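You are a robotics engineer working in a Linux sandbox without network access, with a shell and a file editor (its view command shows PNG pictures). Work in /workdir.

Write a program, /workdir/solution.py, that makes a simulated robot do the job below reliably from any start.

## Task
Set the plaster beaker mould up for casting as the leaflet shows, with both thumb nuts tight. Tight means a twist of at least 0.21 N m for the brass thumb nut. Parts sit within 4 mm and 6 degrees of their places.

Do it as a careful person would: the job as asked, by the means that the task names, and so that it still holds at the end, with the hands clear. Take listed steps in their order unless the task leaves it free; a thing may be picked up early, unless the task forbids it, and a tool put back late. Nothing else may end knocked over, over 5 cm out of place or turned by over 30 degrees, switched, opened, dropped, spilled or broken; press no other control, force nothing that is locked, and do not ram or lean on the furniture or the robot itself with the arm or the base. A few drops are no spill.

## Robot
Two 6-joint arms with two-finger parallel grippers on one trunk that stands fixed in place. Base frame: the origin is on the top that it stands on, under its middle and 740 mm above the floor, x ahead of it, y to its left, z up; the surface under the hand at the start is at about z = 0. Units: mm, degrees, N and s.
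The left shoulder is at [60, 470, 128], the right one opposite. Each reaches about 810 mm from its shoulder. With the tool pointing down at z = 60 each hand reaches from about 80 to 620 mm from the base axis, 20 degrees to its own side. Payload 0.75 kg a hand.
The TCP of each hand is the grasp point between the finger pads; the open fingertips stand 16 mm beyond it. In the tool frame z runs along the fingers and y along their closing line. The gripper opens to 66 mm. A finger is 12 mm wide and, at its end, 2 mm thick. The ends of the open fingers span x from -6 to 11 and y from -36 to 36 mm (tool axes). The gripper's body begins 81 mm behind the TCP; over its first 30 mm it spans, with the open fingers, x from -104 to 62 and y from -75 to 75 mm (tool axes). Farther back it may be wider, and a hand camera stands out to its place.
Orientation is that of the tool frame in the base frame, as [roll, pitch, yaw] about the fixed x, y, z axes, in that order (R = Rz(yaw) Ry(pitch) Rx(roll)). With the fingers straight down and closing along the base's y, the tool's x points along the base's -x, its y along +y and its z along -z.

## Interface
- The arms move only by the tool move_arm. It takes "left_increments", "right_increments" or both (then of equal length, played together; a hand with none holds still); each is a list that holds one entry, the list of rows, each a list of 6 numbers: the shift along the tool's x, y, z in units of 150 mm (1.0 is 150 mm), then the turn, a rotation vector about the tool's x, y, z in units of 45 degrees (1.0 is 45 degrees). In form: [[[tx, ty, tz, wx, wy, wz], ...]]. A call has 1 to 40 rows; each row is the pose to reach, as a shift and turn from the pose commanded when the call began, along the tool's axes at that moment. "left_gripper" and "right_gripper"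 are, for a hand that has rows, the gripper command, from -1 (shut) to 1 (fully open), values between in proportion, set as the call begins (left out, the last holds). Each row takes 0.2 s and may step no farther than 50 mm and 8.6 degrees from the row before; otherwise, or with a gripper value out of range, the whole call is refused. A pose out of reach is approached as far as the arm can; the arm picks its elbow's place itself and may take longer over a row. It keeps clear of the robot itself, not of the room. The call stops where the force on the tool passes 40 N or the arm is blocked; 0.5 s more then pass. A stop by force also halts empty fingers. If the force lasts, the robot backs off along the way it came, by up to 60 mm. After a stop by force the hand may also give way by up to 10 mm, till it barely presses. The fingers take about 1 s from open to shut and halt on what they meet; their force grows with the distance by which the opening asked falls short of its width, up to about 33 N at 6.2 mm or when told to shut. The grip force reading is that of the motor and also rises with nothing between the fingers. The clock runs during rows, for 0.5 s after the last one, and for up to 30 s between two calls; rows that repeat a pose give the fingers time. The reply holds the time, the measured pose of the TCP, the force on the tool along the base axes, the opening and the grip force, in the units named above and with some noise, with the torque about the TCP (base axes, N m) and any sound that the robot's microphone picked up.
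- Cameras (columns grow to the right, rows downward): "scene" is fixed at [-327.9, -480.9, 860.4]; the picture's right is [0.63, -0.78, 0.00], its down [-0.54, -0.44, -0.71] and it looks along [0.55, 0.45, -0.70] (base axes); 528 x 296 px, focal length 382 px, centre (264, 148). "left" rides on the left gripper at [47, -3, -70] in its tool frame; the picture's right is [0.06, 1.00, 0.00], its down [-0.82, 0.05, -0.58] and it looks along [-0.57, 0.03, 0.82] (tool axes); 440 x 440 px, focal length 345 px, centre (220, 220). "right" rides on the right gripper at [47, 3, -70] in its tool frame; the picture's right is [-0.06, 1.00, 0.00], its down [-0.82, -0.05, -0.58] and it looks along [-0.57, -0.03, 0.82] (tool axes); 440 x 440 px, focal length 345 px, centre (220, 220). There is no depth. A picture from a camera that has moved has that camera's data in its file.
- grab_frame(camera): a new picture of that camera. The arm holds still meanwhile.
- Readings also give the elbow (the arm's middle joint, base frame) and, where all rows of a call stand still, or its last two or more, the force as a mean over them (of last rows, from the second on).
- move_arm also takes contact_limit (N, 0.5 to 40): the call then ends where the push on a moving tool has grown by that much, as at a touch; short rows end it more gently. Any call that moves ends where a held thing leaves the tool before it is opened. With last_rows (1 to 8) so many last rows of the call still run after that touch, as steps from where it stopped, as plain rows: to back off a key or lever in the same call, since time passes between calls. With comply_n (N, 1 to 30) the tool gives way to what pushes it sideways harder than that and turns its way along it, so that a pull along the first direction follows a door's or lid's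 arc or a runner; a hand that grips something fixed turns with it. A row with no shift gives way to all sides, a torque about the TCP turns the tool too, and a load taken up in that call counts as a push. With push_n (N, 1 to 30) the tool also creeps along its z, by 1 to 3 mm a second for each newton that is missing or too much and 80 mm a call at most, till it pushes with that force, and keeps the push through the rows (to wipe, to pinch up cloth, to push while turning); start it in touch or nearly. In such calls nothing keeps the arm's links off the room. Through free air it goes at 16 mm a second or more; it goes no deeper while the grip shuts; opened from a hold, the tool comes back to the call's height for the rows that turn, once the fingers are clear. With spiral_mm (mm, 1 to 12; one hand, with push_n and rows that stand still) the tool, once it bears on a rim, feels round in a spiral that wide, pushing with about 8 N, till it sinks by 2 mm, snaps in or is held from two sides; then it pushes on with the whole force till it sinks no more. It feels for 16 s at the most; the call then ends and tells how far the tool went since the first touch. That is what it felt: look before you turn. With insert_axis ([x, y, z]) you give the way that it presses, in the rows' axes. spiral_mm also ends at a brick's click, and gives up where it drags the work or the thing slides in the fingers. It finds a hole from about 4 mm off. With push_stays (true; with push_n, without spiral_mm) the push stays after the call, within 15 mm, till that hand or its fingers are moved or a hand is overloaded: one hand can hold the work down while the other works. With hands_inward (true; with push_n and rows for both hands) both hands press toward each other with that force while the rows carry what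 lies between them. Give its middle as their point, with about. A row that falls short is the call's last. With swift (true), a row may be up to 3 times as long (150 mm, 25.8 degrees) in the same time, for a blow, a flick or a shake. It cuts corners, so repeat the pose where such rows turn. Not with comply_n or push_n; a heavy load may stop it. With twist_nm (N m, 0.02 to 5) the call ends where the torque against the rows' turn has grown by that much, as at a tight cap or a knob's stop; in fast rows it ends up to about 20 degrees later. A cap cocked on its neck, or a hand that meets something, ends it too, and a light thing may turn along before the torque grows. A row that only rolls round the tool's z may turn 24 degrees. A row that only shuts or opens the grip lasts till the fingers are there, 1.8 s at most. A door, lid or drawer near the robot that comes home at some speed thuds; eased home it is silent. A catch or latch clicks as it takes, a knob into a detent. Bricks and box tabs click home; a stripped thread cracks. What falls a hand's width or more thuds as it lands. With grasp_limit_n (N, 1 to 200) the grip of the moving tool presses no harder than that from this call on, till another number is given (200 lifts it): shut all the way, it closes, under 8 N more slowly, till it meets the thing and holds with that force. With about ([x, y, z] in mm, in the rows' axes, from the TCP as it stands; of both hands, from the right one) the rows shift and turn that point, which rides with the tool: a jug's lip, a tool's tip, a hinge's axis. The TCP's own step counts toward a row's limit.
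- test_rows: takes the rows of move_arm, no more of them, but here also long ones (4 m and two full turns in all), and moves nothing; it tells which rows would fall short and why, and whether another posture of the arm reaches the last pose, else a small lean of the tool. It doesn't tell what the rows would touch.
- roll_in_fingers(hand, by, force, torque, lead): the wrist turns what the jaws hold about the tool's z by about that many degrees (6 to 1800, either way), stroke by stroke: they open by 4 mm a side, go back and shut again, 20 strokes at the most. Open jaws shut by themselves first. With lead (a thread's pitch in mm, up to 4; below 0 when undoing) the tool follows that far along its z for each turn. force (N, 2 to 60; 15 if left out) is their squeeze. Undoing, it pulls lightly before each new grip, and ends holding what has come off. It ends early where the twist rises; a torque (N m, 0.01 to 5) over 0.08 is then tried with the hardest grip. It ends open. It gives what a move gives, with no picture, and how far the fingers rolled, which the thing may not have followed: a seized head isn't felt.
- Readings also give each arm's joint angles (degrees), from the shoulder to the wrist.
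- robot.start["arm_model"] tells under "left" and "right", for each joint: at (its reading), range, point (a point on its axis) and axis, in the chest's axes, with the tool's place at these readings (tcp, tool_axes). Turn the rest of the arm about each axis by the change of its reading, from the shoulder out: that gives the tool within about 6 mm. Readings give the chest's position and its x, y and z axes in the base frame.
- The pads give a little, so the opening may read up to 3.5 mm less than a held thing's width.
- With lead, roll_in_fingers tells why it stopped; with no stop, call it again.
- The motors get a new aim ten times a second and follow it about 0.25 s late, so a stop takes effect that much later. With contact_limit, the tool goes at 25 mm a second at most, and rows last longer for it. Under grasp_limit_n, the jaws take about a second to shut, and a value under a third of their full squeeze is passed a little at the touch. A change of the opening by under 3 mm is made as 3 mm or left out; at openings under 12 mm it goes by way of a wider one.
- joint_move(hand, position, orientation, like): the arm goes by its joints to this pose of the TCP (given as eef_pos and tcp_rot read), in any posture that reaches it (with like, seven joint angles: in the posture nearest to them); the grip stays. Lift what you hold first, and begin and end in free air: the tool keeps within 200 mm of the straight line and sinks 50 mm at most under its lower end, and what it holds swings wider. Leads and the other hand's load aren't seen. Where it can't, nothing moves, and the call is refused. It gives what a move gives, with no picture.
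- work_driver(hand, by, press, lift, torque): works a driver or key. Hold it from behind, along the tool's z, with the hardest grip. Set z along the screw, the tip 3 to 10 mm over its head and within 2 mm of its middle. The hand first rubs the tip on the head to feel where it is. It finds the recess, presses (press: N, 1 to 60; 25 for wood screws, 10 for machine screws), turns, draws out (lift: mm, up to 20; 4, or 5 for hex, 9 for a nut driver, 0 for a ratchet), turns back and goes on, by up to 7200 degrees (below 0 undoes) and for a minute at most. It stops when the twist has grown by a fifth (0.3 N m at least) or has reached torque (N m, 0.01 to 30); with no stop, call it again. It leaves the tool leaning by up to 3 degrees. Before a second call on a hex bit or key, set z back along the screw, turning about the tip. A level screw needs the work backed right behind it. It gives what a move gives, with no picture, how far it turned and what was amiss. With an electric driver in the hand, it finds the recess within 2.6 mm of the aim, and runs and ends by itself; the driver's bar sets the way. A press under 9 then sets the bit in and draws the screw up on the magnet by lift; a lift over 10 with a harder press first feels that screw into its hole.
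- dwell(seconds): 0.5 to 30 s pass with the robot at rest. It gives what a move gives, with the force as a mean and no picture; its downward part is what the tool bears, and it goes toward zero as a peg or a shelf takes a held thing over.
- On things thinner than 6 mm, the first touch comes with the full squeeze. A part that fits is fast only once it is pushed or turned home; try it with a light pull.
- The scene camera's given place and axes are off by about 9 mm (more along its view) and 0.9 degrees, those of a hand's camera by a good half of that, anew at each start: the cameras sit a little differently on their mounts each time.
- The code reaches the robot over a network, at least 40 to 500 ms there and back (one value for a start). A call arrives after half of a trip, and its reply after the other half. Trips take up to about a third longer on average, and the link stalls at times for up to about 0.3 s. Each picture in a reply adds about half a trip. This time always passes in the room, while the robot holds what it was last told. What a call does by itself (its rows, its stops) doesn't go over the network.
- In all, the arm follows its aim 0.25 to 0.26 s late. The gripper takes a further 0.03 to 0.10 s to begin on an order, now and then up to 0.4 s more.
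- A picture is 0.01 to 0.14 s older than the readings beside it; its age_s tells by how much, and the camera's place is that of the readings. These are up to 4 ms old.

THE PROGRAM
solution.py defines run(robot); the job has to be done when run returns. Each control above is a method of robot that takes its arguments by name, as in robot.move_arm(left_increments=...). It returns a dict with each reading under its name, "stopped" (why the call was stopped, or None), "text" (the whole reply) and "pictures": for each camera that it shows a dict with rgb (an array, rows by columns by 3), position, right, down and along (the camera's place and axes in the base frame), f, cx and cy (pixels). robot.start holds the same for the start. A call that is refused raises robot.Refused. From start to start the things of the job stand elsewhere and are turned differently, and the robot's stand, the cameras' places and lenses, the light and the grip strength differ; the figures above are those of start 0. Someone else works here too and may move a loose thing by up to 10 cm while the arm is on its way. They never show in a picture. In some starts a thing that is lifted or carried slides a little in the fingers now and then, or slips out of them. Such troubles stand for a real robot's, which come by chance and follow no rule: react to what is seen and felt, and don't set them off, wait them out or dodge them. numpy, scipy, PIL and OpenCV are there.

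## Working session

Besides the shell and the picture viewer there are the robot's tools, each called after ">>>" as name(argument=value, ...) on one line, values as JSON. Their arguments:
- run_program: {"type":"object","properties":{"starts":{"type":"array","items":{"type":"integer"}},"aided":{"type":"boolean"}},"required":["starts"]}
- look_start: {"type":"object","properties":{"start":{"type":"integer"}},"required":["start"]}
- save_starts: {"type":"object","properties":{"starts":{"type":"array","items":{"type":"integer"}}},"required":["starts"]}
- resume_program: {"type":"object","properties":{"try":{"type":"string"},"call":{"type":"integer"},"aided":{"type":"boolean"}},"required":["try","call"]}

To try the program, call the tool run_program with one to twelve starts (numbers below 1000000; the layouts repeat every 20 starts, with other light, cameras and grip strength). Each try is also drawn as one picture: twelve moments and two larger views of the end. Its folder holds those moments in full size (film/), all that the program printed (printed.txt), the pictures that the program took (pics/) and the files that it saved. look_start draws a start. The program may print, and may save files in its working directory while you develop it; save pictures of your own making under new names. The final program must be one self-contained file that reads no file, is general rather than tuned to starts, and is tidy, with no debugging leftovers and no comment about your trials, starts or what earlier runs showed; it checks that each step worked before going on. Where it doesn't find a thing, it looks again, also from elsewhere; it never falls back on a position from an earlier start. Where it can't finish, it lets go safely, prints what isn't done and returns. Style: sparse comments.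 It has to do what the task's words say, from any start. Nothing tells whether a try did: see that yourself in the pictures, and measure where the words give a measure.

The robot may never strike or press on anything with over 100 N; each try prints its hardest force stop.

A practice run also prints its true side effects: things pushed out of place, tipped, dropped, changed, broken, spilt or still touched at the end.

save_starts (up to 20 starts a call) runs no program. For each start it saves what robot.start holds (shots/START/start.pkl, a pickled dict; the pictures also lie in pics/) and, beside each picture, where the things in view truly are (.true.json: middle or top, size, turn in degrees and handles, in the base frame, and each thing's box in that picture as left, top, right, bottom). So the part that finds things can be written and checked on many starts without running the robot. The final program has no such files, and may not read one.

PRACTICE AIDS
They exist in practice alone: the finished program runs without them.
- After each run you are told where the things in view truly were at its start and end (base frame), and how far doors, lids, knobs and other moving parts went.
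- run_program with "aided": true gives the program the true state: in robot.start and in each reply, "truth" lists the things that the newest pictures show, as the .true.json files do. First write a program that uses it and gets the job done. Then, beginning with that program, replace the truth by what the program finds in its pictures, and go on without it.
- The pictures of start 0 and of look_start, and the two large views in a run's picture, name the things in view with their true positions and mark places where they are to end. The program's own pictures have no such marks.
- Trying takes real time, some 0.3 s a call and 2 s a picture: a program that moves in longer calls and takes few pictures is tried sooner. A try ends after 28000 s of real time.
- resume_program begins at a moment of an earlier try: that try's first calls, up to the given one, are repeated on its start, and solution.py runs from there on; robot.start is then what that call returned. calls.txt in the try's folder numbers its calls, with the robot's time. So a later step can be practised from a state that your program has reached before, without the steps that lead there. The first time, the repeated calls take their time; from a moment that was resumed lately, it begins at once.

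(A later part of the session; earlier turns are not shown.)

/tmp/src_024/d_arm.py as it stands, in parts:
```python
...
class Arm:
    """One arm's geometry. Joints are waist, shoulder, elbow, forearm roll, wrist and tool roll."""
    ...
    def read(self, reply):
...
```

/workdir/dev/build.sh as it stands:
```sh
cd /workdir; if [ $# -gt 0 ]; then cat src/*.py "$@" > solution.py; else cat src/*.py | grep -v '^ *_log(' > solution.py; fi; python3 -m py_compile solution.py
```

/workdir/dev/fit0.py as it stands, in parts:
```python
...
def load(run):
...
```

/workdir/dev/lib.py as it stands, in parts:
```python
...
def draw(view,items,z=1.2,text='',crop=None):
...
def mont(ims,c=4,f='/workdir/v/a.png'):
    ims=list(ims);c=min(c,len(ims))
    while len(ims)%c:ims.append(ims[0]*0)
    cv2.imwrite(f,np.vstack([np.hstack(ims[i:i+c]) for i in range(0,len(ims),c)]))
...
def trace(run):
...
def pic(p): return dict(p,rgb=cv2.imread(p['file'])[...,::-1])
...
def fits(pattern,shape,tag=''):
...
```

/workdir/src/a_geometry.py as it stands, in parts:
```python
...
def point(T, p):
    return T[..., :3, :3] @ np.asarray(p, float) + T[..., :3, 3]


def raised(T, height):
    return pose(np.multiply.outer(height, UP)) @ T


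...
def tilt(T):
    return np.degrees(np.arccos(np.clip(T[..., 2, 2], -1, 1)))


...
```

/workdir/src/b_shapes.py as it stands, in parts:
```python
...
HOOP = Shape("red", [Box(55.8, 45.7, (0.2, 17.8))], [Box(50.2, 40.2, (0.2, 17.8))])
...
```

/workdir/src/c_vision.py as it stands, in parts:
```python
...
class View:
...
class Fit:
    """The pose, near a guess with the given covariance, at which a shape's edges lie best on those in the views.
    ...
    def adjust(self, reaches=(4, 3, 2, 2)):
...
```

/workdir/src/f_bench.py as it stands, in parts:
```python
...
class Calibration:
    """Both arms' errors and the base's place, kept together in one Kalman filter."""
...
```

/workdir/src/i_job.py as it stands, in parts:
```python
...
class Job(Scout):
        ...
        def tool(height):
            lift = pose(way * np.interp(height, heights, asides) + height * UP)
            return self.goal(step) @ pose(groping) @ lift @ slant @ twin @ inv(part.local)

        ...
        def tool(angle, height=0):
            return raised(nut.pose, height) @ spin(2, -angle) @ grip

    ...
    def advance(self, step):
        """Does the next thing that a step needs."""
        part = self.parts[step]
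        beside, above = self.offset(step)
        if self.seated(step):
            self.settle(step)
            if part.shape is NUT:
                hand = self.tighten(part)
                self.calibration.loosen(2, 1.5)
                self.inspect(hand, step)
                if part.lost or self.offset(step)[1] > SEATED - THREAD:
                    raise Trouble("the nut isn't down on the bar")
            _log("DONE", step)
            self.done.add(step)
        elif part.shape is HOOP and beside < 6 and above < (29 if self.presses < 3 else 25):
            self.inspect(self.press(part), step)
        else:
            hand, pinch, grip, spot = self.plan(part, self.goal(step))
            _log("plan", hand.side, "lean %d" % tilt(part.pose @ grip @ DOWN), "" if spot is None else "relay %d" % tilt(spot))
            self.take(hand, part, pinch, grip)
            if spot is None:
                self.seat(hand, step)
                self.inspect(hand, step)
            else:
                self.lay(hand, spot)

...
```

```bash
cd /workdir; sed -i 's/hand = self.tighten(part)/hand = self.tighten(step)/' src/i_job.py; sh dev/build.sh dev/tail.py; grep -v review runs/026_start2/log.txt | sed -n '/DONE rear/,/DONE hoop/p' | cut -c1-130
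```

```text
129 DONE rear half
129 plan left lean 0 
134 ! the half isn't where it was
148 hunt 0.88/3
148 found [370 328  50] 0
148 plan left lean 0 
158 held 0.91 0.5 [-0.4 -0.1 -0.2 -0.1 -0.3 -0.7]
161 held 0.91 2.0 [-0.9 -0.2  0.2 -0.1  0.5 -0.4]
174 held 0.90 0.5 [-0.   0.   0.1  0.   0.  -0. ]
174 low [1.4 1.5] [ 0.7 -1.   1.  -0.6 -0.5  0.1]
180 saw 0.89 [1.2 0.2] bulge 0.3
180 DONE front half
180 plan right lean 23 
193 held 0.92 0.5 [ 0.   0.   0.1 -0.4 -0.  -0.3]
195 held 0.85 0.5 [-0.  -0.1  0.  -0.2 -0.   0.1]
217 held 0.83 0.5 [ 0.  -0.1 -0.1 -0.  -0.4  0.2]
217 low [ 3.  30.5] [-0.5 -0.5 25.6  5.1 -0.9  0.6]
221 held 0.84 0.5 [ 0.1 -0.  -0.1 -0.1 -0.1 -0.1]
247 held 0.79 0.5 [-0.2  0.2 -0.   0.7 -1.2 -0.2]
247 low [ 1.4 29.2] [ 0.5  0.1 25.9  3.5 -0.6  0.4]
251 held 0.84 0.5 [ 0.2  0.1 -0.3  0.2 -0.5  0. ]
276 held 0.83 2.0 [-0.2  0.2  0.7  1.4 -1.8  0.2]
276 low [ 3.4 28.2] [ 1.8  1.2 25.6  3.2 -0.   1. ]
280 held 0.85 0.5 [ 0.4  0.1 -0.5  0.2 -0.  -0.5]
305 held 0.85 0.5 [ 0.  -0.   0.  -0.1 -0.   0.1]
305 low [ 1.3 27.1] [ 0.3  1.1 21.9  4.8 -1.5  0. ]
308 ! the hoop doesn't go home
335 hunt 0.84/3
335 found [ 443 -241   22] 0
335 plan right lean 23 
346 held 0.93 0.5 [ 0.  -0.1  0.1 -0.1 -0.1 -0.1]
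348 held 0.94 0.5 [-0.1 -0.2 -0.  -0.4  0.   0.1]
379 held 0.92 0.5 [ 0.1 -0.2  0.1 -0.3 -0.1 -0.1]
379 low [ 2.1 23.4] [-0.2  1.6 18.2  4.9 -1.3  0.4]
384 saw 0.90 [ 1.1 21.6] bulge 0.1
386 saw 0.81 [ 1.3 22.3] bulge 0.3
403 saw 0.97 [ 2.3 20. ] bulge 0.0
405 saw 0.85 [ 2.1 20.7] bulge 0.1
423 saw 0.97 [ 1.4 14.8] bulge 0.1
426 saw 0.90 [ 1.8 15.2] bulge 0.0
442 saw 0.83 [1.2 7.2] bulge 0.1
444 saw 0.91 [ 1.4 11.6] bulge 0.1
458 saw 0.90 [1.2 7. ] bulge 0.1
461 saw 0.74 [1.5 7.9] bulge 0.7
475 saw 0.86 [0.8 2.5] bulge 0.1
475 DONE hoop
```

```bash
cd /workdir; grep -v -e review -e held runs/026_start12/log.txt | sed -n '/DONE foot/,/DONE hoop/p' | cut -c1-130; cat dev/rel.py | head -40
```

```text
76 DONE foot block
76 plan left lean 6 
107 hunt 0.74/3
107 found [205 230  51] 0
107 plan left lean 6 
133 low [1.2 1.9] [-0.7 -0.2  1.6 -0.9  0.4 -0.2]
138 saw 0.76 [1.6 2.3] 
138 DONE rear half
138 plan left lean 5 
163 low [1.1 1.3] [ 0.6 -0.6  1.2 -0.6 -0.2  0.4]
169 saw 0.89 [0.6 0.4] bulge 0.4
169 DONE front half
169 plan right lean 0 
202 low [ 2.9 31.5] [-1.8 -1.2 25.2 -6.1  1.4  0.5]
228 low [ 3.5 30.5] [-1.7 -1.7 24.2 -6.4  1.2  0.8]
252 low [ 3.4 28.1] [-1.6 -1.9 23.2 -5.2 -0.9  0.7]
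272 low [ 2.6 30.5] [ 2.2 -1.1 25.6 -5.4 -0.7  0.3]
275 ! the hoop doesn't go home
299 hunt 0.95/3
299 found [ 380 -264   21] 0
299 plan right lean 0 
336 low [ 2.8 27.4] [-1.6 -1.9 20.4 -5.8  2.4  0. ]
358 low [ 2.1 30.6] [-0.7 -0.9 23.6 -6.1  2.2  0.8]
384 low [ 3.1 28.4] [-1.4 -1.3 22.  -6.   1.6  1. ]
408 low [ 2.2 20.6] [ 0.2 -1.8 16.2 -5.3 -0.2  0.3]
413 saw 0.53 [ 5.4 19.6] bulge 0.3
415 saw 0.91 [ 8.9 30.1] bulge 0.7
415 plan left lean 16 
455 low [ 1.6 26.3] [-0.4 -1.3 18.5 -3.7  5.   0.2]
474 low [ 1.5 26.7] [ 0.1 -1.1 23.9 -0.7  2.2  0.3]
504 low [ 4.3 25. ] [-2.5  0.7 15.3 -3.4  7.2 -1.8]
530 low [ 1.9 25.1] [-0.9 -0.5 18.5 -0.6  6.3  0.4]
533 ! the hoop doesn't go home
560 hunt 0.69/3
560 found [351 304  22] 0
560 UNDO front half
560 UNDO rear half
560 DONE rear half
560 plan right lean 0 
584 low [1.6 1.7] [-0.2  0.2  1.6 -0.7 -0.1 -0.4]
590 saw 0.96 [1.3 1.3] bulge 0.8
590 DONE front half
590 plan left lean 0 
627 low [ 1.5 24.3] [-1.1  0.  21.1  1.7  1.9  0.5]
632 saw 0.97 [ 1.1 24.6] bulge 0.9
634 saw 0.79 [ 1.1 25.6] bulge 0.6
650 saw 0.92 [ 3.9 26.6] bulge 0.7
652 saw 0.95 [ 3.8 27.1] bulge 0.7
676 saw 0.60 [ 2.2 10.3] bulge 0.7
678 saw 0.60 [4.1 4.4] bulge 0.8
690 saw 0.85 [3.  5.7] bulge 0.5
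692 saw 0.92 [ 1.5 12.6] bulge 0.6
704 saw 0.90 [0.7 4.8] bulge 0.5
706 saw 0.87 [0.6 5.2] bulge 0.6
724 saw 0.71 [0.5 0.3] bulge 0.4
724 DONE hoop
# usage: rel.py RUN a b SHAPE [truthname]: held part relative to the base per call
exec(open('/workdir/dev/lib.py').read())
run=sys.argv[1];a,b=int(sys.argv[2]),int(sys.argv[3]);L=trace(run);F=[f for f in pickle.load(open(f'/workdir/runs/{run}/fits.pkl','rb')) if f['shape']]
arms={h:Arm(h,L[0][2]) for h in('left','right')};C=Calibration(list(arms.values()));h='left'
def fmt(T):
    if abs(heading(T))>90:T=T@spin(2,180)
    return ' '.join('%5.1f'%x for x in between(pose(),T))
for n in range(a,b+1):
    name,kw,r=L[n];h=kw.get('hand') or kw.get('camera') or ('left' if 'left_increments' in kw else 'right' if 'right_increments' in kw else h);A=arms[h]
    if name=='grab_frame':
        fs=[f for f in F if f['n']==n and f['shape']==sys.argv[4]]
        if fs:
            f=fs[-1];C.x[:]=f['cal'];loc=inv(A.tool(View(A,pic(r['pictures'][h])).joints))@f['pose'];C.x[:]=[f for f in F if f['n']<=n][-1]['cal']
            print(n,'pic %.2f'%f['q'],fmt(inv(C.base())@f['pose']),*['|'+fmt(inv(C.base())@g['pose']@pose((0,0,75))) for g in F if g['n']==n and g['shape']=='HALF'!=sys.argv[4]],*[(t['centre'],t['yaw'],t['tilt']) for t in r.get('truth') or [] if any(s in t['name'] for s in sys.argv[5:])])
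        continue
    A.read(r);print(n,[w for w in r['who'] if w not in('call','play','follow','w')][0][:6].ljust(8),fmt(inv(C.base())@A.tool()@loc),'F',A.force.round().astype(int))
```

```bash
cd /workdir; grep -n held runs/026_start12/log.txt | sed -n 9,18p | cut -c1-80; python3 dev/rel.py 026_start12 183 228 HOOP hoop half 2>&1 | cut -c1-260 | head -70
```

```text
25:148 held 0.81 0.5 [ 0.2  0.3  0.   0.2 -0.1  0.3]
26:150 held 0.71 0.5 [ 0.2  0.1  0.1 -0.  -0.1  0.3]
28:163 held 0.85 0.5 [-0.1  0.3  0.1  0.4  0.2  0.1]
35:180 held 0.94 0.5 [-0.   0.3  0.   0.3  0.1 -0.2]
36:182 held 0.88 0.5 [-0.  -0.1  0.1  0.1  0.  -0.2]
39:202 held 0.94 2.0 [ 1.5  0.1 -1.2  0.4 -2.9  0.2]
43:206 held 0.95 0.5 [ 0.1 -0.1 -0.  -0.1 -0.1 -0.2]
46:228 held 0.93 2.0 [ 1.1  0.2 -0.3  0.4 -2.4  0.4]
50:232 held 0.94 0.5 [ 0.1 -0.2 -0.  -0.1 -0.2 -0.2]
53:252 held 0.91 0.5 [ 0.1  0.1 -0.1 -0.1 -0.2  0.2]
Traceback (most recent call last):
  File "/workdir/dev/rel.py", line 16, in <module>
    A.read(r);print(n,[w for w in r['who'] if w not in('call','play','follow','w')][0][:6].ljust(8),fmt(inv(C.base())@A.tool()@loc),'F',A.force.round().astype(int))
                                                                                                                               ^^^
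NameError: name 'loc' is not defined
```

```bash
cd /workdir; python3 dev/rel.py 026_start12 182 228 HOOP hoop half 2>&1 | cut -c1-300 | head -70
```

```text
182 pic 0.88   0.3   0.0 145.3  -5.3  -0.2   0.1 | -0.7  -1.1 117.7  -0.0  -0.1   0.2 | -1.1  -1.3 117.2   0.0   0.0   0.3 ([288.0, -22.0, 92.0], -107.0, 0) ([246.0, -8.0, 91.0], 73.0, 0) ([266.0, -13.0, 161.0], 73.0, 6)
183 slide     -0.9   0.2 133.3  -5.3  -0.1   0.2 F [ 5 10  3]
184 lower     -1.2   0.1 132.1  -5.3  -0.0   0.2 F [ 5 10  3]
185 lower     -1.2   0.4 131.0  -5.3  -0.1   0.2 F [6 9 2]
186 lower     -1.2   0.3 129.3  -5.3  -0.1   0.2 F [5 9 3]
187 lower     -1.1   0.3 126.8  -5.3  -0.1   0.2 F [ 6 10  2]
188 lower     -1.5   0.3 125.7  -5.3   0.0   0.3 F [ 5 10  2]
189 lower     -1.0   0.3 125.6  -5.3  -0.2   0.3 F [4 8 1]
190 lower     -0.3   0.2 125.1  -5.3  -0.3   0.3 F [ 6 10  1]
191 lower     -0.1   0.3 123.9  -5.3  -0.4   0.3 F [5 8 2]
192 lower     -0.6   0.4 121.5  -5.3  -0.3   0.4 F [6 9 4]
193 lower     -1.4   0.5 119.2  -5.3  -0.3   0.5 F [4 8 2]
194 lower     -1.6  -1.1 118.8  -5.4  -0.3   0.5 F [4 8 4]
195 lower     -1.7  -1.3 118.7  -5.4  -0.4   0.6 F [4 9 4]
196 lower     -1.5  -1.5 118.4  -5.4  -0.6   0.6 F [4 8 5]
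197 lower     -1.4  -1.5 117.8  -5.5  -0.9   0.6 F [4 9 6]
198 wiggle    -1.3  -2.4 117.0  -5.8  -1.3   0.6 F [2 4 4]
199 lower     -1.3  -2.3 117.0  -5.8  -1.3   0.6 F [4 4 5]
200 lower     -1.3  -2.3 117.0  -5.8  -1.3   0.6 F [4 6 5]
201 lower     -1.4  -2.3 116.6  -5.7  -1.5   0.6 F [5 6 8]
202 pic 0.94  -2.8  -2.6 115.2  -6.1   1.4   0.7 | -0.8  -1.3 117.0   0.0  -0.0   0.1 | -0.9  -1.8 117.4  -0.0  -0.0  -0.1 ([289.0, -22.0, 91.0], -107.0, 0) ([247.0, -8.0, 92.0], 73.0, 0) ([267.0, -15.0, 134.0], 73.0, 3)
203 relax     -2.9  -2.4 115.4  -6.1   1.4   0.7 F [-3 -4 -3]
204 wiggle    -3.1  -1.4 119.4  -6.0   1.5   0.8 F [ 0  0 -2]
205 slide     -2.1  -0.2 138.2  -5.4   0.3  -0.0 F [-1  0 -4]
206 pic 0.95  -2.1  -0.0 138.3  -5.3   0.3  -0.2 | -1.1  -1.2 117.4  -0.0  -0.2   0.2 | -1.1  -1.7 117.4  -0.0  -0.1  -0.1 ([288.0, -22.0, 91.0], -108.0, 0) ([246.0, -9.0, 91.0], 73.0, 0) ([266.0, -14.0, 155.0], 73.0, 6)
207 slide     -0.8   0.0 135.4  -5.5  -0.0  -0.1 F [5 9 2]
208 lower     -0.6   0.0 133.5  -5.5  -0.0  -0.0 F [ 6 10  2]
209 lower     -0.5   0.1 132.1  -5.6  -0.0  -0.0 F [5 9 2]
210 lower     -1.4   0.3 129.3  -5.5   0.1   0.0 F [6 9 3]
211 lower     -1.5   0.4 128.6  -5.5   0.1   0.0 F [4 9 1]
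212 lower     -0.4   0.3 128.1  -5.6  -0.2   0.0 F [5 8 2]
213 lower      0.2   0.5 127.2  -5.6  -0.3   0.0 F [4 8 2]
214 lower     -0.4  -0.0 123.8  -5.6  -0.2  -0.0 F [ 4 10  2]
215 lower     -1.7  -0.0 122.5  -5.6  -0.1   0.0 F [ 4 10  3]
216 lower     -1.9  -0.3 121.2  -5.6  -0.2   0.0 F [4 9 3]
217 lower     -1.6  -0.2 120.9  -5.6  -0.2   0.0 F [5 8 4]
218 lower     -1.3  -0.2 120.4  -5.6  -0.3   0.0 F [5 7 3]
219 lower     -1.5  -0.2 118.9  -5.6  -0.3   0.1 F [4 7 3]
220 lower     -1.2  -1.5 117.5  -5.6  -0.4   0.1 F [3 7 3]
221 lower     -1.2  -1.8 117.0  -5.6  -0.5   0.2 F [4 8 4]
222 lower     -1.0  -1.7 117.0  -5.6  -0.6   0.2 F [3 7 6]
223 wiggle    -1.6  -3.3 115.4  -5.9  -1.0   0.6 F [ 0  0 -1]
224 lower     -1.7  -3.0 115.3  -5.9  -1.0   0.5 F [-1 -5 -2]
225 lower     -1.7  -3.1 115.2  -6.0  -1.0   0.4 F [ 1 -1  0]
226 lower     -1.7  -3.1 115.2  -6.0  -1.0   0.4 F [3 3 3]
227 lower     -1.2  -3.0 114.7  -6.0  -1.2   0.5 F [2 3 6]
228 pic 0.93  -2.3  -3.1 114.2  -6.4   1.3   0.8 | -1.0  -1.4 116.9   0.1   0.0   0.1 | -0.4  -1.5 117.3  -0.1   0.1  -0.2 ([289.0, -21.0, 91.0], -107.0, 0) ([246.0, -9.0, 91.0], 72.0, 0) ([267.0, -14.0, 135.0], 73.0, 1)
```

```bash
cd /workdir; cat dev/show.py | head -50; python3 dev/show.py 026_start12 202 228 -s HOOP -t held
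```

```text
# usage: show.py RUN [from] [to] [-l list only] [-z zoom] [-t tag] : overlays of the fits
exec(open('/workdir/dev/lib.py').read())
import argparse
ap=argparse.ArgumentParser();ap.add_argument('run');ap.add_argument('a',type=int,nargs='?',default=0);ap.add_argument('b',type=int,nargs='?',default=10**6);ap.add_argument('-l',action='store_true');ap.add_argument('-z',type=float,default=.9);ap.add_argument('-c',type=int,default=4);ap.add_argument('-t',default='');ap.add_argument('-s',default='');ap.add_argument('-p',action='store_true');ap.add_argument('-q',action='store_true');A=ap.parse_args()
I=[]
for run in sorted(glob.glob('/workdir/runs/'+A.run)):
  run=os.path.basename(run);L=trace(run);F=pickle.load(open(f'/workdir/runs/{run}/fits.pkl','rb'));arms={h:Arm(h,L[0][2]) for h in('left','right')};C=Calibration(list(arms.values()))
  for n,(name,kw,r) in enumerate(L):
    if isinstance(r,str):continue
    if name!='grab_frame':
        if 'left_width' in r:[a.read(r) for a in arms.values()]
        continue
    if not A.a<=n<=A.b or kw['camera']=='scene':continue
    v=View(arms[kw['camera']],pic(r['pictures'][kw['camera']]));fs=[f for f in F if f['shape'] and f['views'][-1][0]==n]
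    if (A.t or A.s) and not any(A.t in f['tag'] and A.s in f['shape'] for f in fs):continue
    items=[];txt=''
    for f in fs:
        C.x[:]=f['cal'];b=inv(v.camera);sh=globals()[f['shape']];P=C.base() if sh is BASE else f['pose']
        items.append((sh,b@P,[(globals()[s],b@T) for s,T in f['things'] if not(s==f['shape'] and norm(T-f['guess'])<1e-6) and not (s=='BASE' and sh is BASE)]));txt+=' %s %d/%d/%d'%(f['shape'],100*f['q'],100*f['support'],f['count'])
        if sh is not BASE: txt+=' '+str(f['x'].round(1))
    if not A.q: print(n,[w for w in r['who'] if w not in('look','w')][0],txt)
    I.append(draw(v,[] if A.p else items,A.z,run[9:]+':%d'%n))
if not A.l: mont(I[:24],A.c)
202 see_seating  HOOP 85/85/98 [ 0.1  0.  -0.1 -0.  -0.2  0.1] HOOP 93/93/92 [ 1.5  0.1 -1.2  0.4 -2.9  0.2] HOOP 93/93/92 [ 1.5  0.1 -1.2  0.4 -2.9  0.2] HALF 0/0/0 [0. 0. 0. 0. 0. 0.] HALF 72/83/41 [-0.2  0.6  0.2  0.   0.  -0.4]
206 see_seating  HOOP 94/94/92 [ 0.1 -0.1 -0.  -0.1 -0.1 -0.2] HOOP 94/94/92 [ 0.1 -0.1 -0.  -0.1 -0.1 -0.2] HALF 69/78/18 [-0.1  0.1  0.5 -0.  -0.2  0.1] HALF 79/91/63 [-0.1  0.4  0.2  0.   0.1 -0.4]
228 see_seating  HOOP 86/86/92 [ 0.   0.2 -0.   0.1 -0.   0.4] HOOP 93/93/89 [ 1.1  0.2 -0.3  0.4 -2.4  0.4] HOOP 93/93/89 [ 1.1  0.2 -0.3  0.4 -2.4  0.4] HALF 64/72/21 [-0.2  0.1 -0.1  0.1  0.   0. ] HALF 77/90/71 [-0.4 -0.  -0.1  0.1 -0.1 -0.1]
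```

View /workdir/v/a.png

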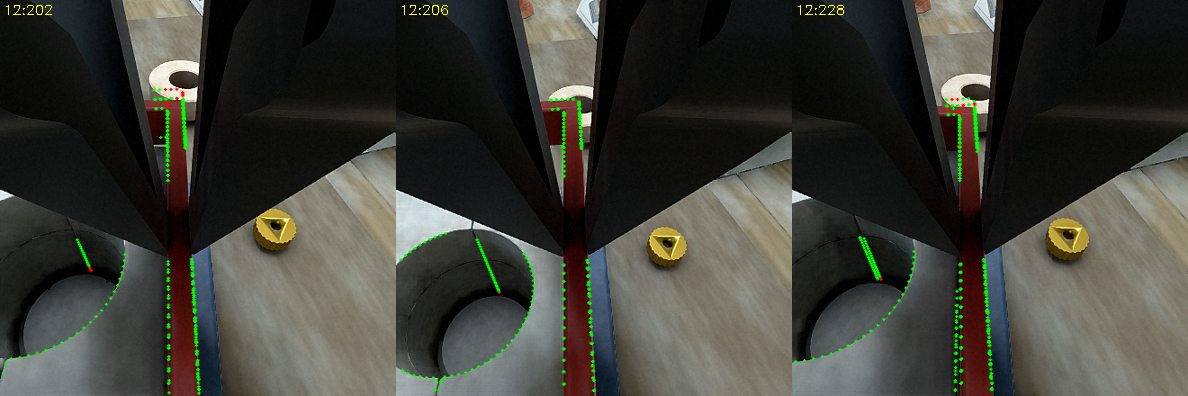

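```bash
cd /workdir; cat dev/lib.py | head -40; cat > dev/cmp.py <<'E'
# usage: cmp.py RUNGLOB SHAPE truthname [tag] : estimated middle minus truth
exec(open('/workdir/dev/lib.py').read())
for run in sorted(glob.glob('/workdir/runs/'+sys.argv[1])):
    run=os.path.basename(run);L=trace(run);F=[f for f in pickle.load(open(f'/workdir/runs/{run}/fits.pkl','rb')) if f['shape']==sys.argv[2] and (len(sys.argv)<5 or f['tag'] in sys.argv[4:])]
    print(run);last={f['n']:f for f in F}
    for n,f in last.items():
        ts=[t for t in L[n][2].get('truth') or [] if sys.argv[3] in t['name']]
        if not ts: continue
        m=point(f['pose'],globals()[sys.argv[2]].middle);t=min(ts,key=lambda t:norm(m-t['centre']))
        print(' ',n,f['tag'][:6],'q%.2f'%f['q'],m.round().astype(int),'err',(m-t['centre']).round(1),'tilt %.1f/%d'%(tilt(f['pose']),t['tilt']))
E
python3 dev/cmp.py '026_start[28]' HOOP hoop take held; python3 dev/cmp.py '026_start12' HOOP hoop take held | head -22
```

```text
import glob,pickle,time,sys,json,os
os.environ.setdefault('OPENBLAS_NUM_THREADS','1')
for _f in sorted(glob.glob('/workdir/src/*.py')): exec(compile(open(_f).read(),_f,'exec'))
np.set_printoptions(suppress=True,linewidth=200,precision=2)
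def draw(view,items,z=1.2,text='',crop=None):
    o=cv2.resize(np.ascontiguousarray(view.rgb[...,::-1].astype(np.uint8)),None,fx=z,fy=z,interpolation=cv2.INTER_CUBIC)
    for it in items:
        s=Sighting(view,it[0],it[1],2,it[2] if len(it)>2 else ())
        if not s.count: continue
        m,p,sc=s.misses(it[1])
        for u,g in zip(view.pixels(p),(abs(m)<sc)&(s.weight>.3)):
            cv2.circle(o,tuple(np.round(((u+.5)*z-.5)*8).astype(int)),7,(0,255,0) if g else (0,0,255),-1,cv2.LINE_AA,3)
    o=o[::-1,::-1].copy()
    cv2.putText(o,text,(3,14),0,0.45,(0,255,255),1)
    return o
def mont(ims,c=4,f='/workdir/v/a.png'):
    ims=list(ims);c=min(c,len(ims))
    while len(ims)%c:ims.append(ims[0]*0)
    cv2.imwrite(f,np.vstack([np.hstack(ims[i:i+c]) for i in range(0,len(ims),c)]))
def oldviews(run,s):
    start=pickle.load(open(f'/workdir/shots/{s}/start.pkl','rb'));arms={h:Arm(h,start) for h in('left','right')};V=[]
    for r in pickle.load(open(f'/workdir/runs/{run}/log.pkl','rb'))[0]:
        a=arms[r['h']];a.read(r['read']);v=View(a,r['pictures'][r['h']]);v.tag=r['tag'];V.append(v)
    return arms,V
def trace(run):
    d=glob.glob(f'/workdir/runs/{run}')[0];L=pickle.load(open(d+'/trace.pkl','rb'))
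    F={k:sorted(glob.glob(f'{d}/pics/*_{k}.png'),key=lambda f:int(os.path.basename(f).split('_')[0])) for k in('left','right','scene')}
    for name,kw,r in L:
        if isinstance(r,str): continue
        for k,p in (r.get('pictures') or {}).items():
            if 'resumed' not in r or k in (r['resumed'] or ()): p['file']=F[k].pop(0)
    assert not any(F.values())
    return L
def pic(p): return dict(p,rgb=cv2.imread(p['file'])[...,::-1])
def surveyed(run):
    L=trace(run);arms={h:Arm(h,L[0][2]) for h in('left','right')};V=[]
    tags={e[2]:e[0] for e in pickle.load(open(f'/workdir/runs/{run}/extra.pkl','rb'))}
    for i,(name,kw,r) in enumerate(L):
        if name=='grab_frame':
            v=View(arms[kw['camera']],pic(r['pictures'][kw['camera']]));v.tag=tags[i];V.append(v)
026_start2
  185 take q0.91 [ 488 -270   21] err [ 2.8 -2.3  0.5] tilt 1.0/0
  187 take q0.94 [ 488 -270   22] err [ 2.6 -2.2  0.7] tilt 0.8/0
  193 held q0.92 [ 485 -271   46] err [ 2.3 -2.8  0.6] tilt 0.3/0
  195 held q0.85 [318 119 171] err [ 3.3 -0.5  1.2] tilt 5.4/5
  217 held q0.83 [316 118 137] err [ 3.5 -1.   0.5] tilt 5.1/5
  221 held q0.84 [318 118 159] err [ 2.9 -1.2  1. ] tilt 5.7/6
  247 held q0.79 [316 119 137] err [ 2.8  0.5 -1.1] tilt 3.5/0
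  251 held q0.84 [318 118 160] err [ 2.9 -0.2  0.1] tilt 5.4/5
  276 held q0.83 [315 120 137] err [ 2.6 -0.  -1.4] tilt 3.2/0
  280 held q0.85 [317 119 160] err [ 3.2 -0.5  1.6] tilt 5.3/6
  305 held q0.85 [315 118 133] err [3.  0.2 0.8] tilt 5.0/6
  338 take q0.89 [ 442 -241   21] err [ 1.5 -2.2  0. ] tilt 0.2/0
  340 take q0.90 [ 443 -241   21] err [ 1.6 -2.2 -0.1] tilt 0.3/0
  346 held q0.93 [ 441 -241   47] err [ 1.3 -2.6 -0.2] tilt 0.6/0
  348 held q0.94 [316 118 167] err [ 1.8 -1.7  0.6] tilt 6.0/6
  379 held q0.92 [313 117 129] err [ 2.  -1.4 -0.8] tilt 5.1/3
026_start8
  158 take q0.95 [ 495 -311   21] err [-0.3  2.3  0.2] tilt 1.0/0
  160 take q0.91 [ 495 -311   22] err [-0.4  2.2  1.2] tilt 0.9/0
  166 held q0.88 [ 493 -310   50] err [-1.3  3.1  1.8] tilt 0.9/0
  168 held q0.84 [321  50 166] err [-0.8  4.   0.3] tilt 5.6/6
  185 held q0.87 [321  54 129] err [-1.8  3.6  0.1] tilt 1.9/2
026_start12
  172 take q0.96 [ 398 -308   21] err [-3.2 -3.4  0.5] tilt 1.2/0
  174 take q0.92 [ 397 -308   22] err [-3.5 -3.4  0.8] tilt 0.3/0
  180 held q0.94 [ 396 -308   47] err [-4.  -4.5  0.5] tilt 0.2/0
  182 held q0.88 [263 -16 166] err [-2.8 -2.5  5.3] tilt 5.3/6
  202 held q0.94 [265 -19 136] err [-2.2 -4.   2.1] tilt 6.3/3
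  206 held q0.95 [263 -18 159] err [-3.4 -3.7  4.2] tilt 5.3/6
  228 held q0.93 [265 -19 135] err [-1.7 -4.7  0.1] tilt 6.5/1
  232 held q0.94 [263 -17 159] err [-2.9 -4.1  3.3] tilt 5.5/5
  252 held q0.91 [266 -19 134] err [-1.6 -5.1 -0.9] tilt 5.3/0
  256 held q0.91 [263 -17 159] err [-2.4 -4.1  3.3] tilt 5.7/6
  272 held q0.94 [267 -15 137] err [-1.4 -4.5 -1.5] tilt 5.5/0
  302 take q0.94 [ 380 -264   22] err [-4.4 -4.2  0.7] tilt 0.2/0
  304 take q0.94 [ 379 -264   22] err [-4.6 -4.3  0.8] tilt 0.5/0
  310 held q0.94 [ 379 -265   48] err [-4.1 -4.1  0.7] tilt 0.3/0
  312 held q0.95 [264 -16 161] err [-3.  -3.9  3.2] tilt 6.3/6
  336 held q0.92 [266 -19 131] err [-1.7 -4.8 -2.6] tilt 6.3/3
  340 held q0.92 [262 -17 154] err [-3.1 -4.3  3. ] tilt 5.4/5
  358 held q0.95 [266 -18 135] err [-2.5 -4.6  0.5] tilt 6.5/5
  362 held q0.94 [263 -18 158] err [-2.8 -4.8  2. ] tilt 5.4/5
  384 held q0.92 [266 -18 133] err [-2.3 -5.5 -1. ] tilt 6.2/4
  388 held q0.90 [263 -18 164] err [-3.9 -4.7  2.8] tilt 5.6/7
```

```bash
cd /workdir; python3 dev/cmp.py '026_start12' HALF half held inspect review take| sed -n 1,34p;  python3 dev/cmp.py '026_start12' FOOT foot held inspect take| head -14
```

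```text
026_start12
  78 take q0.78 [171 315  52] err [ 0.5 -0.8  1.6] tilt 0.7/0
  80 take q0.78 [171 315  52] err [ 0.4 -0.8  1.8] tilt 0.5/0
  86 held q0.83 [170 316  78] err [-0.5 -1.3  2.6] tilt 0.2/0
  109 take q0.90 [204 230  52] err [-0.6 -1.3  2.2] tilt 1.0/0
  111 take q0.89 [205 230  52] err [-0.4 -1.5  1.8] tilt 0.8/0
  117 held q0.83 [203 229  76] err [-0.8 -1.9  2.1] tilt 0.3/0
  119 held q0.81 [233  -7 132] err [-2.3 -1.4  1.6] tilt 1.6/2
  133 held q0.80 [244  -9  93] err [-1.4 -0.8  0.8] tilt 1.0/2
  138 inspec q0.76 [244 -10  92] err [-3.2 -1.7  0.3] tilt 1.5/0
  140 take q0.86 [303 314  51] err [ 0.8 -1.4  0.9] tilt 0.7/0
  142 take q0.83 [302 313  51] err [ 0.4 -1.6  0.7] tilt 0.2/0
  148 held q0.81 [302 313  76] err [-0.2 -1.7  1.5] tilt 0.3/0
  150 review q0.79 [244 -10  92] err [-2.6 -1.9  0.1] tilt 0.4/0
  163 review q0.71 [244 -10  92] err [-2.1 -2.   1.2] tilt 0.1/0
  169 review q0.83 [244 -10  91] err [-2.  -2.3  0.5] tilt 0.4/0
  182 review q0.88 [286 -24  92] err [-2.  -2.1 -0.3] tilt 0.0/0
  202 review q0.72 [287 -24  92] err [-2.5 -2.3  0.9] tilt 0.1/0
  206 review q0.80 [286 -24  92] err [-1.7 -2.3  0.9] tilt 0.1/0
  228 review q0.77 [286 -24  92] err [-2.6 -2.9  0.9] tilt 0.2/0
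  232 review q0.82 [287 -24  92] err [-2.4 -2.8  0. ] tilt 0.1/0
  252 review q0.79 [287 -24  92] err [-1.5 -2.8  1.1] tilt 0.1/0
  256 review q0.79 [287 -24  92] err [-2.  -2.9  1.3] tilt 0.0/0
  272 review q0.72 [287 -24  92] err [-1.9 -2.8  1.3] tilt 0.2/0
  299 review q0.94 [245 -11  92] err [-2.2 -3.1  0.6] tilt 0.2/0
  312 review q0.79 [287 -24  92] err [-1.9 -2.5  0.5] tilt 0.2/0
  336 review q0.82 [287 -24  92] err [-1.4 -2.5  0.8] tilt 0.1/0
  340 review q0.19 [283 -22  93] err [ -7.7  -2.5 -18.4] tilt 1.5/7
  358 review q0.70 [286 -23  92] err [-6.5 -1.8 -1.7] tilt 0.4/6
  362 review q0.23 [283 -22  93] err [ -9.2  -2.5 -23.4] tilt 1.5/7
  384 review q0.75 [287 -23  92] err [-5.3 -2.9 -0.6] tilt 0.3/5
  388 review q0.86 [287 -24  92] err [-2.7 -2.7  1.5] tilt 0.4/0
  408 review q0.78 [286 -24  93] err [-1.5 -3.   1.6] tilt 0.2/0
  413 review q0.76 [286 -23  92] err [-1.6 -2.2  1.1] tilt 0.3/0
026_start12
  50 take q0.79 [425 326  31] err [ 0.  -1.   2.1] tilt 0.4/0
  52 take q0.75 [425 326  31] err [-0.1 -1.   1.6] tilt 0.4/0
  58 held q0.77 [424 326  56] err [-0.6 -1.1  1.6] tilt 0.5/0
  60 held q0.70 [266 -16  82] err [-2.1 -1.6  1. ] tilt 0.1/1
  71 held q0.73 [265 -17  52] err [-2.1 -1.6  0.7] tilt 0.5/0
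  76 inspec q0.81 [265 -16  51] err [-2.3 -0.8  0.4] tilt 0.4/0
```

```bash
cd /workdir; cat > /tmp/c.py <<'E'
exec(open('/workdir/dev/lib.py').read())
run=sys.argv[1];L=trace(run);F=[f for f in pickle.load(open(f'/workdir/runs/{run}/fits.pkl','rb')) if f['shape']=='BASE']
for f in F:
    n=f['views'][0][0]
    if L[n][1]['camera']==sys.argv[2] and n<int(sys.argv[3]):
        s=20*(sys.argv[2]=='right');print(n,'%.2f'%f['support'],f['count'],f['x'].round(1),f['cal'][s:s+20].round(1))
E
python3 /tmp/c.py 026_start12 right 700 | tr -s ' '
```

```text
39 0.92 260 [ 2.8 16.1 1.4 2.4 -1.1 2.1] [ 0.3 0.1 -0.1 -2.9 0.8 1.4 -5.6 -0.3 10.6 0. 0. 0.1 -0. 0. -0.5 2.7 0.9 -0.1 -0.1 0. ]
41 0.93 260 [ 1.2 2.8 0.7 0.1 -0.3 -0.1] [ 0.7 0. -0.1 -3.2 1.3 2.2 -5.5 -0.2 10.5 0.1 -0.1 0.1 -0. 0. -0.5 2.3 0.8 -0. -0.1 0. ]
43 0.92 260 [ 0.6 0.4 0.1 0.1 -0.1 0.2] [ 0.7 0.1 0. -3.2 1.1 2.2 -5.4 -0.3 10.5 0.1 -0.1 0.1 -0. 0. -0.5 2.1 1.7 -0.1 -0.1 0. ]
45 0.87 260 [-0.2 -0.2 -0.1 -0.1 -0. -0. ] [ 0.7 0.1 0.1 -3.3 1.1 2.1 -5.4 -0.2 10.5 0.1 -0.1 0.1 -0. 0. -0.5 2.2 1.9 -0. -0. 0. ]
19 0.91 260 [ 0.3 1.6 -0.5 0.1 0.1 0. ] [ 0.8 0. 0.1 -3.4 1.1 2.4 -5.4 -0.3 10.5 0.1 -0.1 0.1 -0. -0. -0.3 0.7 1.6 -0. 0. 0. ]
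21 0.92 260 [-0.6 0.3 -0.3 0. 0.1 0. ] [ 0.8 -0. 0.2 -3.4 1. 2.4 -5.4 -0.3 10.5 0.1 -0.1 0.1 -0.1 0. -0.3 0.9 1.8 -0. 0. 0. ]
23 0.97 260 [0.9 0.8 1.3 0.1 0. 0. ] [ 0.8 0.1 0. -3.6 1. 2.3 -5.4 -0.3 10.6 0.1 -0.1 0.1 -0.1 0. -0.5 0.4 2.4 -0. 0.2 0. ]
94 0.92 260 [ 0.5 -0.1 -0.4 0.3 0. -0.2] [ 0.8 -0. -0. -3.6 1. 2.3 -5.3 -0.3 10.6 0.1 -0.1 0.1 -0.1 0. -0.4 0.5 1.8 -0.1 0.2 0. ]
96 0.90 260 [-0.9 -0. -0.2 -0.1 0.1 0.2] [ 0.9 -0. -0. -3.6 1.1 2.3 -5.3 -0.3 10.5 0.1 -0.1 0.1 -0.1 0. -0.4 0.6 1.5 -0.1 0.3 0. ]
287 0.88 260 [-0.9 0.1 -0.7 0.1 0. -0. ] [ 0.9 -0.1 -0. -3.6 1.1 2.3 -5.4 -0.3 10.5 0.1 -0.1 0.1 -0.1 0. -0.4 0.6 1.6 -0.1 0.2 0. ]
289 0.88 260 [ 0. -0.9 1.1 0.1 0.1 -0.1] [ 0.9 -0.2 0.1 -3.7 1.1 2.3 -5.3 -0.3 10.6 0.1 -0.1 0.1 -0.1 0. -0.5 0.9 1.3 -0.1 0.3 0. ]
413 0.73 260 [ 0. 0.6 -1. 0.1 0.1 0.1] [ 0.9 -0.2 0. -3.7 1.1 2.3 -5.3 -0.3 10.5 0.1 -0.1 0.1 -0.2 0. -0.5 0.9 1. -0.1 0.3 0. ]
415 0.84 260 [ 0.3 -0.4 0.3 -0.1 -0.3 -0.1] [ 0.9 -0.2 0. -3.7 1.1 2.3 -5.4 -0.4 10.6 0. -0.1 0.1 -0.2 0. -0.5 0.9 1.3 -0.1 0.3 0. ]
547 0.83 260 [-0.3 1.1 -0.4 0.2 0. 0.2] [ 0.9 -0.2 -0. -3.7 1.2 2.3 -5.4 -0.4 10.5 0. -0.1 0.1 -0.2 -0. -0.4 1.3 0.8 -0.2 0.3 0. ]
549 0.83 260 [-0.1 -0.3 -0.2 -0.1 -0.1 0.1] [ 0.9 -0.2 -0. -3.7 1.2 2.3 -5.3 -0.4 10.5 0. -0.1 0.1 -0.2 0. -0.4 1.3 0.8 -0.2 0.3 0. ]
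590 0.84 260 [-0.2 -0.4 1.1 0. -0. 0.1] [ 0.9 -0.2 -0. -3.7 1.2 2.3 -5.3 -0.4 10.5 0. -0.1 0.1 -0.2 0. -0.4 1.2 0.8 -0.2 0.3 0. ]
650 0.90 260 [-0.7 -0.2 -0.2 -0.1 0. 0.2] [ 0.9 -0.2 -0. -3.7 1.2 2.3 -5.3 -0.4 10.5 0. -0.1 0.1 -0.2 0. -0.4 1.3 0.7 -0.2 0.3 0. ]
652 0.85 260 [ 0. 0. 0.5 0.1 -0.1 -0. ] [ 0.9 -0.2 -0. -3.7 1.2 2.3 -5.3 -0.4 10.5 0. -0.1 0.1 -0.2 0. -0.4 1.4 0.7 -0.2 0.4 0. ]
676 0.93 260 [ 0.3 -0.1 1. -0. 0.1 -0. ] [ 0.9 -0.2 -0.1 -3.7 1.2 2.3 -5.3 -0.4 10.5 0. -0.1 0.1 -0.1 0. -0.4 1.3 0.7 -0.2 0.4 0. ]
678 0.81 260 [-0.1 -0.1 -0.8 -0. 0. 0.1] [ 0.9 -0.2 -0.1 -3.7 1.2 2.3 -5.3 -0.4 10.5 0. -0.1 0.1 -0.2 0. -0.4 1.3 0.7 -0.2 0.3 0. ]
690 0.88 260 [-0.1 -0.1 0.1 -0. 0.2 -0.2] [ 0.9 -0.2 -0. -3.7 1.1 2.3 -5.3 -0.4 10.6 0. -0.1 0.1 -0.2 0. -0.4 1.3 0.7 -0.2 0.3 0. ]
692 0.79 260 [-0.1 -0.4 0.1 -0.1 0. 0.3] [ 0.9 -0.2 -0.1 -3.7 1.2 2.3 -5.3 -0.4 10.5 0. -0.1 0.1 -0.2 0. -0.4 1.3 0.5 -0.2 0.4 0. ]
```

```bash
cd /workdir; cat >> dev/lib.py <<'E'
def state(run,n,shape=None):
    "arms, calibration, view and fit record at picture call n"
    L=trace(run);F=[f for f in pickle.load(open(f'/workdir/runs/{run}/fits.pkl','rb')) if f['shape']]
    arms={h:Arm(h,L[0][2]) for h in('left','right')};C=Calibration(list(arms.values()))
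    def at(n):
        k=max(i for i in range(n) if isinstance(L[i][2],dict) and 'left_width' in L[i][2]);[a.read(L[k][2]) for a in arms.values()]
        fs=[f for f in F if f['n']==n and f['shape']==shape];g=(fs or [f for f in F if f['n']<=n])[-1];C.x[:]=g['cal']
        for a,b in zip(arms.values(),g['balance']):a.balance=b
        h=L[n][1]['camera'];v=View(arms[h],pic(L[n][2]['pictures'][h]));v.n=n;return v,fs,g
    return (L,F,C,at) if n is None else at(n)
E
cat > /tmp/c.py <<'E'
exec(open('/workdir/dev/lib.py').read())
L,F,C,at=state('026_start12',None,'HOOP');I=[]
for n in (180,182,202,206):
    v,fs,g=at(n)
    if n==180: loc=inv(v.arm.tool(v.joints))@fs[-1]['pose']
    T=v.arm.tool(v.joints)@loc
    for dz in (0,-2.5,-5,-7.5):
        f=Fit(HOOP,[v],raised(T,dz),[.5,.5,.5,.8,.8,.8]).adjust((8,5,3,2));print(n,dz,'%.2f'%f.quality,f.x.round(1))
        if n==182 and dz in(0,-5) or n==180 and dz==0: I.append(draw(v,[(HOOP,inv(v.camera)@f.pose)],1.0,str((n,dz))))
mont(I)
E
python3 /tmp/c.py
```

```text
180 0 0.94 [ 0.   0.   0.   0.2 -0.1 -0. ]
180 -2.5 0.84 [-0.3  0.1  0.4  0.5  0.8 -0. ]
180 -5 0.81 [-0.1  0.1  0.3  0.4  0.4 -0.1]
180 -7.5 0.75 [-0.   0.1  0.1  0.2  0.1 -0.1]
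182 0 0.88 [-0.  -0.1  0.1  0.1  0.  -0.2]
182 -2.5 0.92 [ 0.2  0.1 -0.1  0.2 -0.3 -0.2]
182 -5 0.93 [-0.1  0.3  0.3  0.5  0.3 -0.2]
182 -7.5 0.86 [-0.   0.5  0.1  0.1  0.1 -0.1]
202 0 0.85 [ 0.1 -0.  -0.1  0.1 -0.2 -0.1]
202 -2.5 0.92 [ 0.1  0.2 -0.1  0.2 -0.3 -0.1]
202 -5 0.95 [-0.   0.4  0.1  0.3  0.1 -0.1]
202 -7.5 0.90 [ 0.1  0.6  0.   0.1 -0.1 -0.1]
206 0 0.85 [ 0.1 -0.1 -0.   0.  -0.2 -0.3]
206 -2.5 0.89 [ 0.2  0.1 -0.1  0.1 -0.3 -0.3]
206 -5 0.94 [-0.1  0.3  0.2  0.3  0.2 -0.2]
206 -7.5 0.85 [ 0.   0.5  0.   0.  -0.1 -0.2]
```

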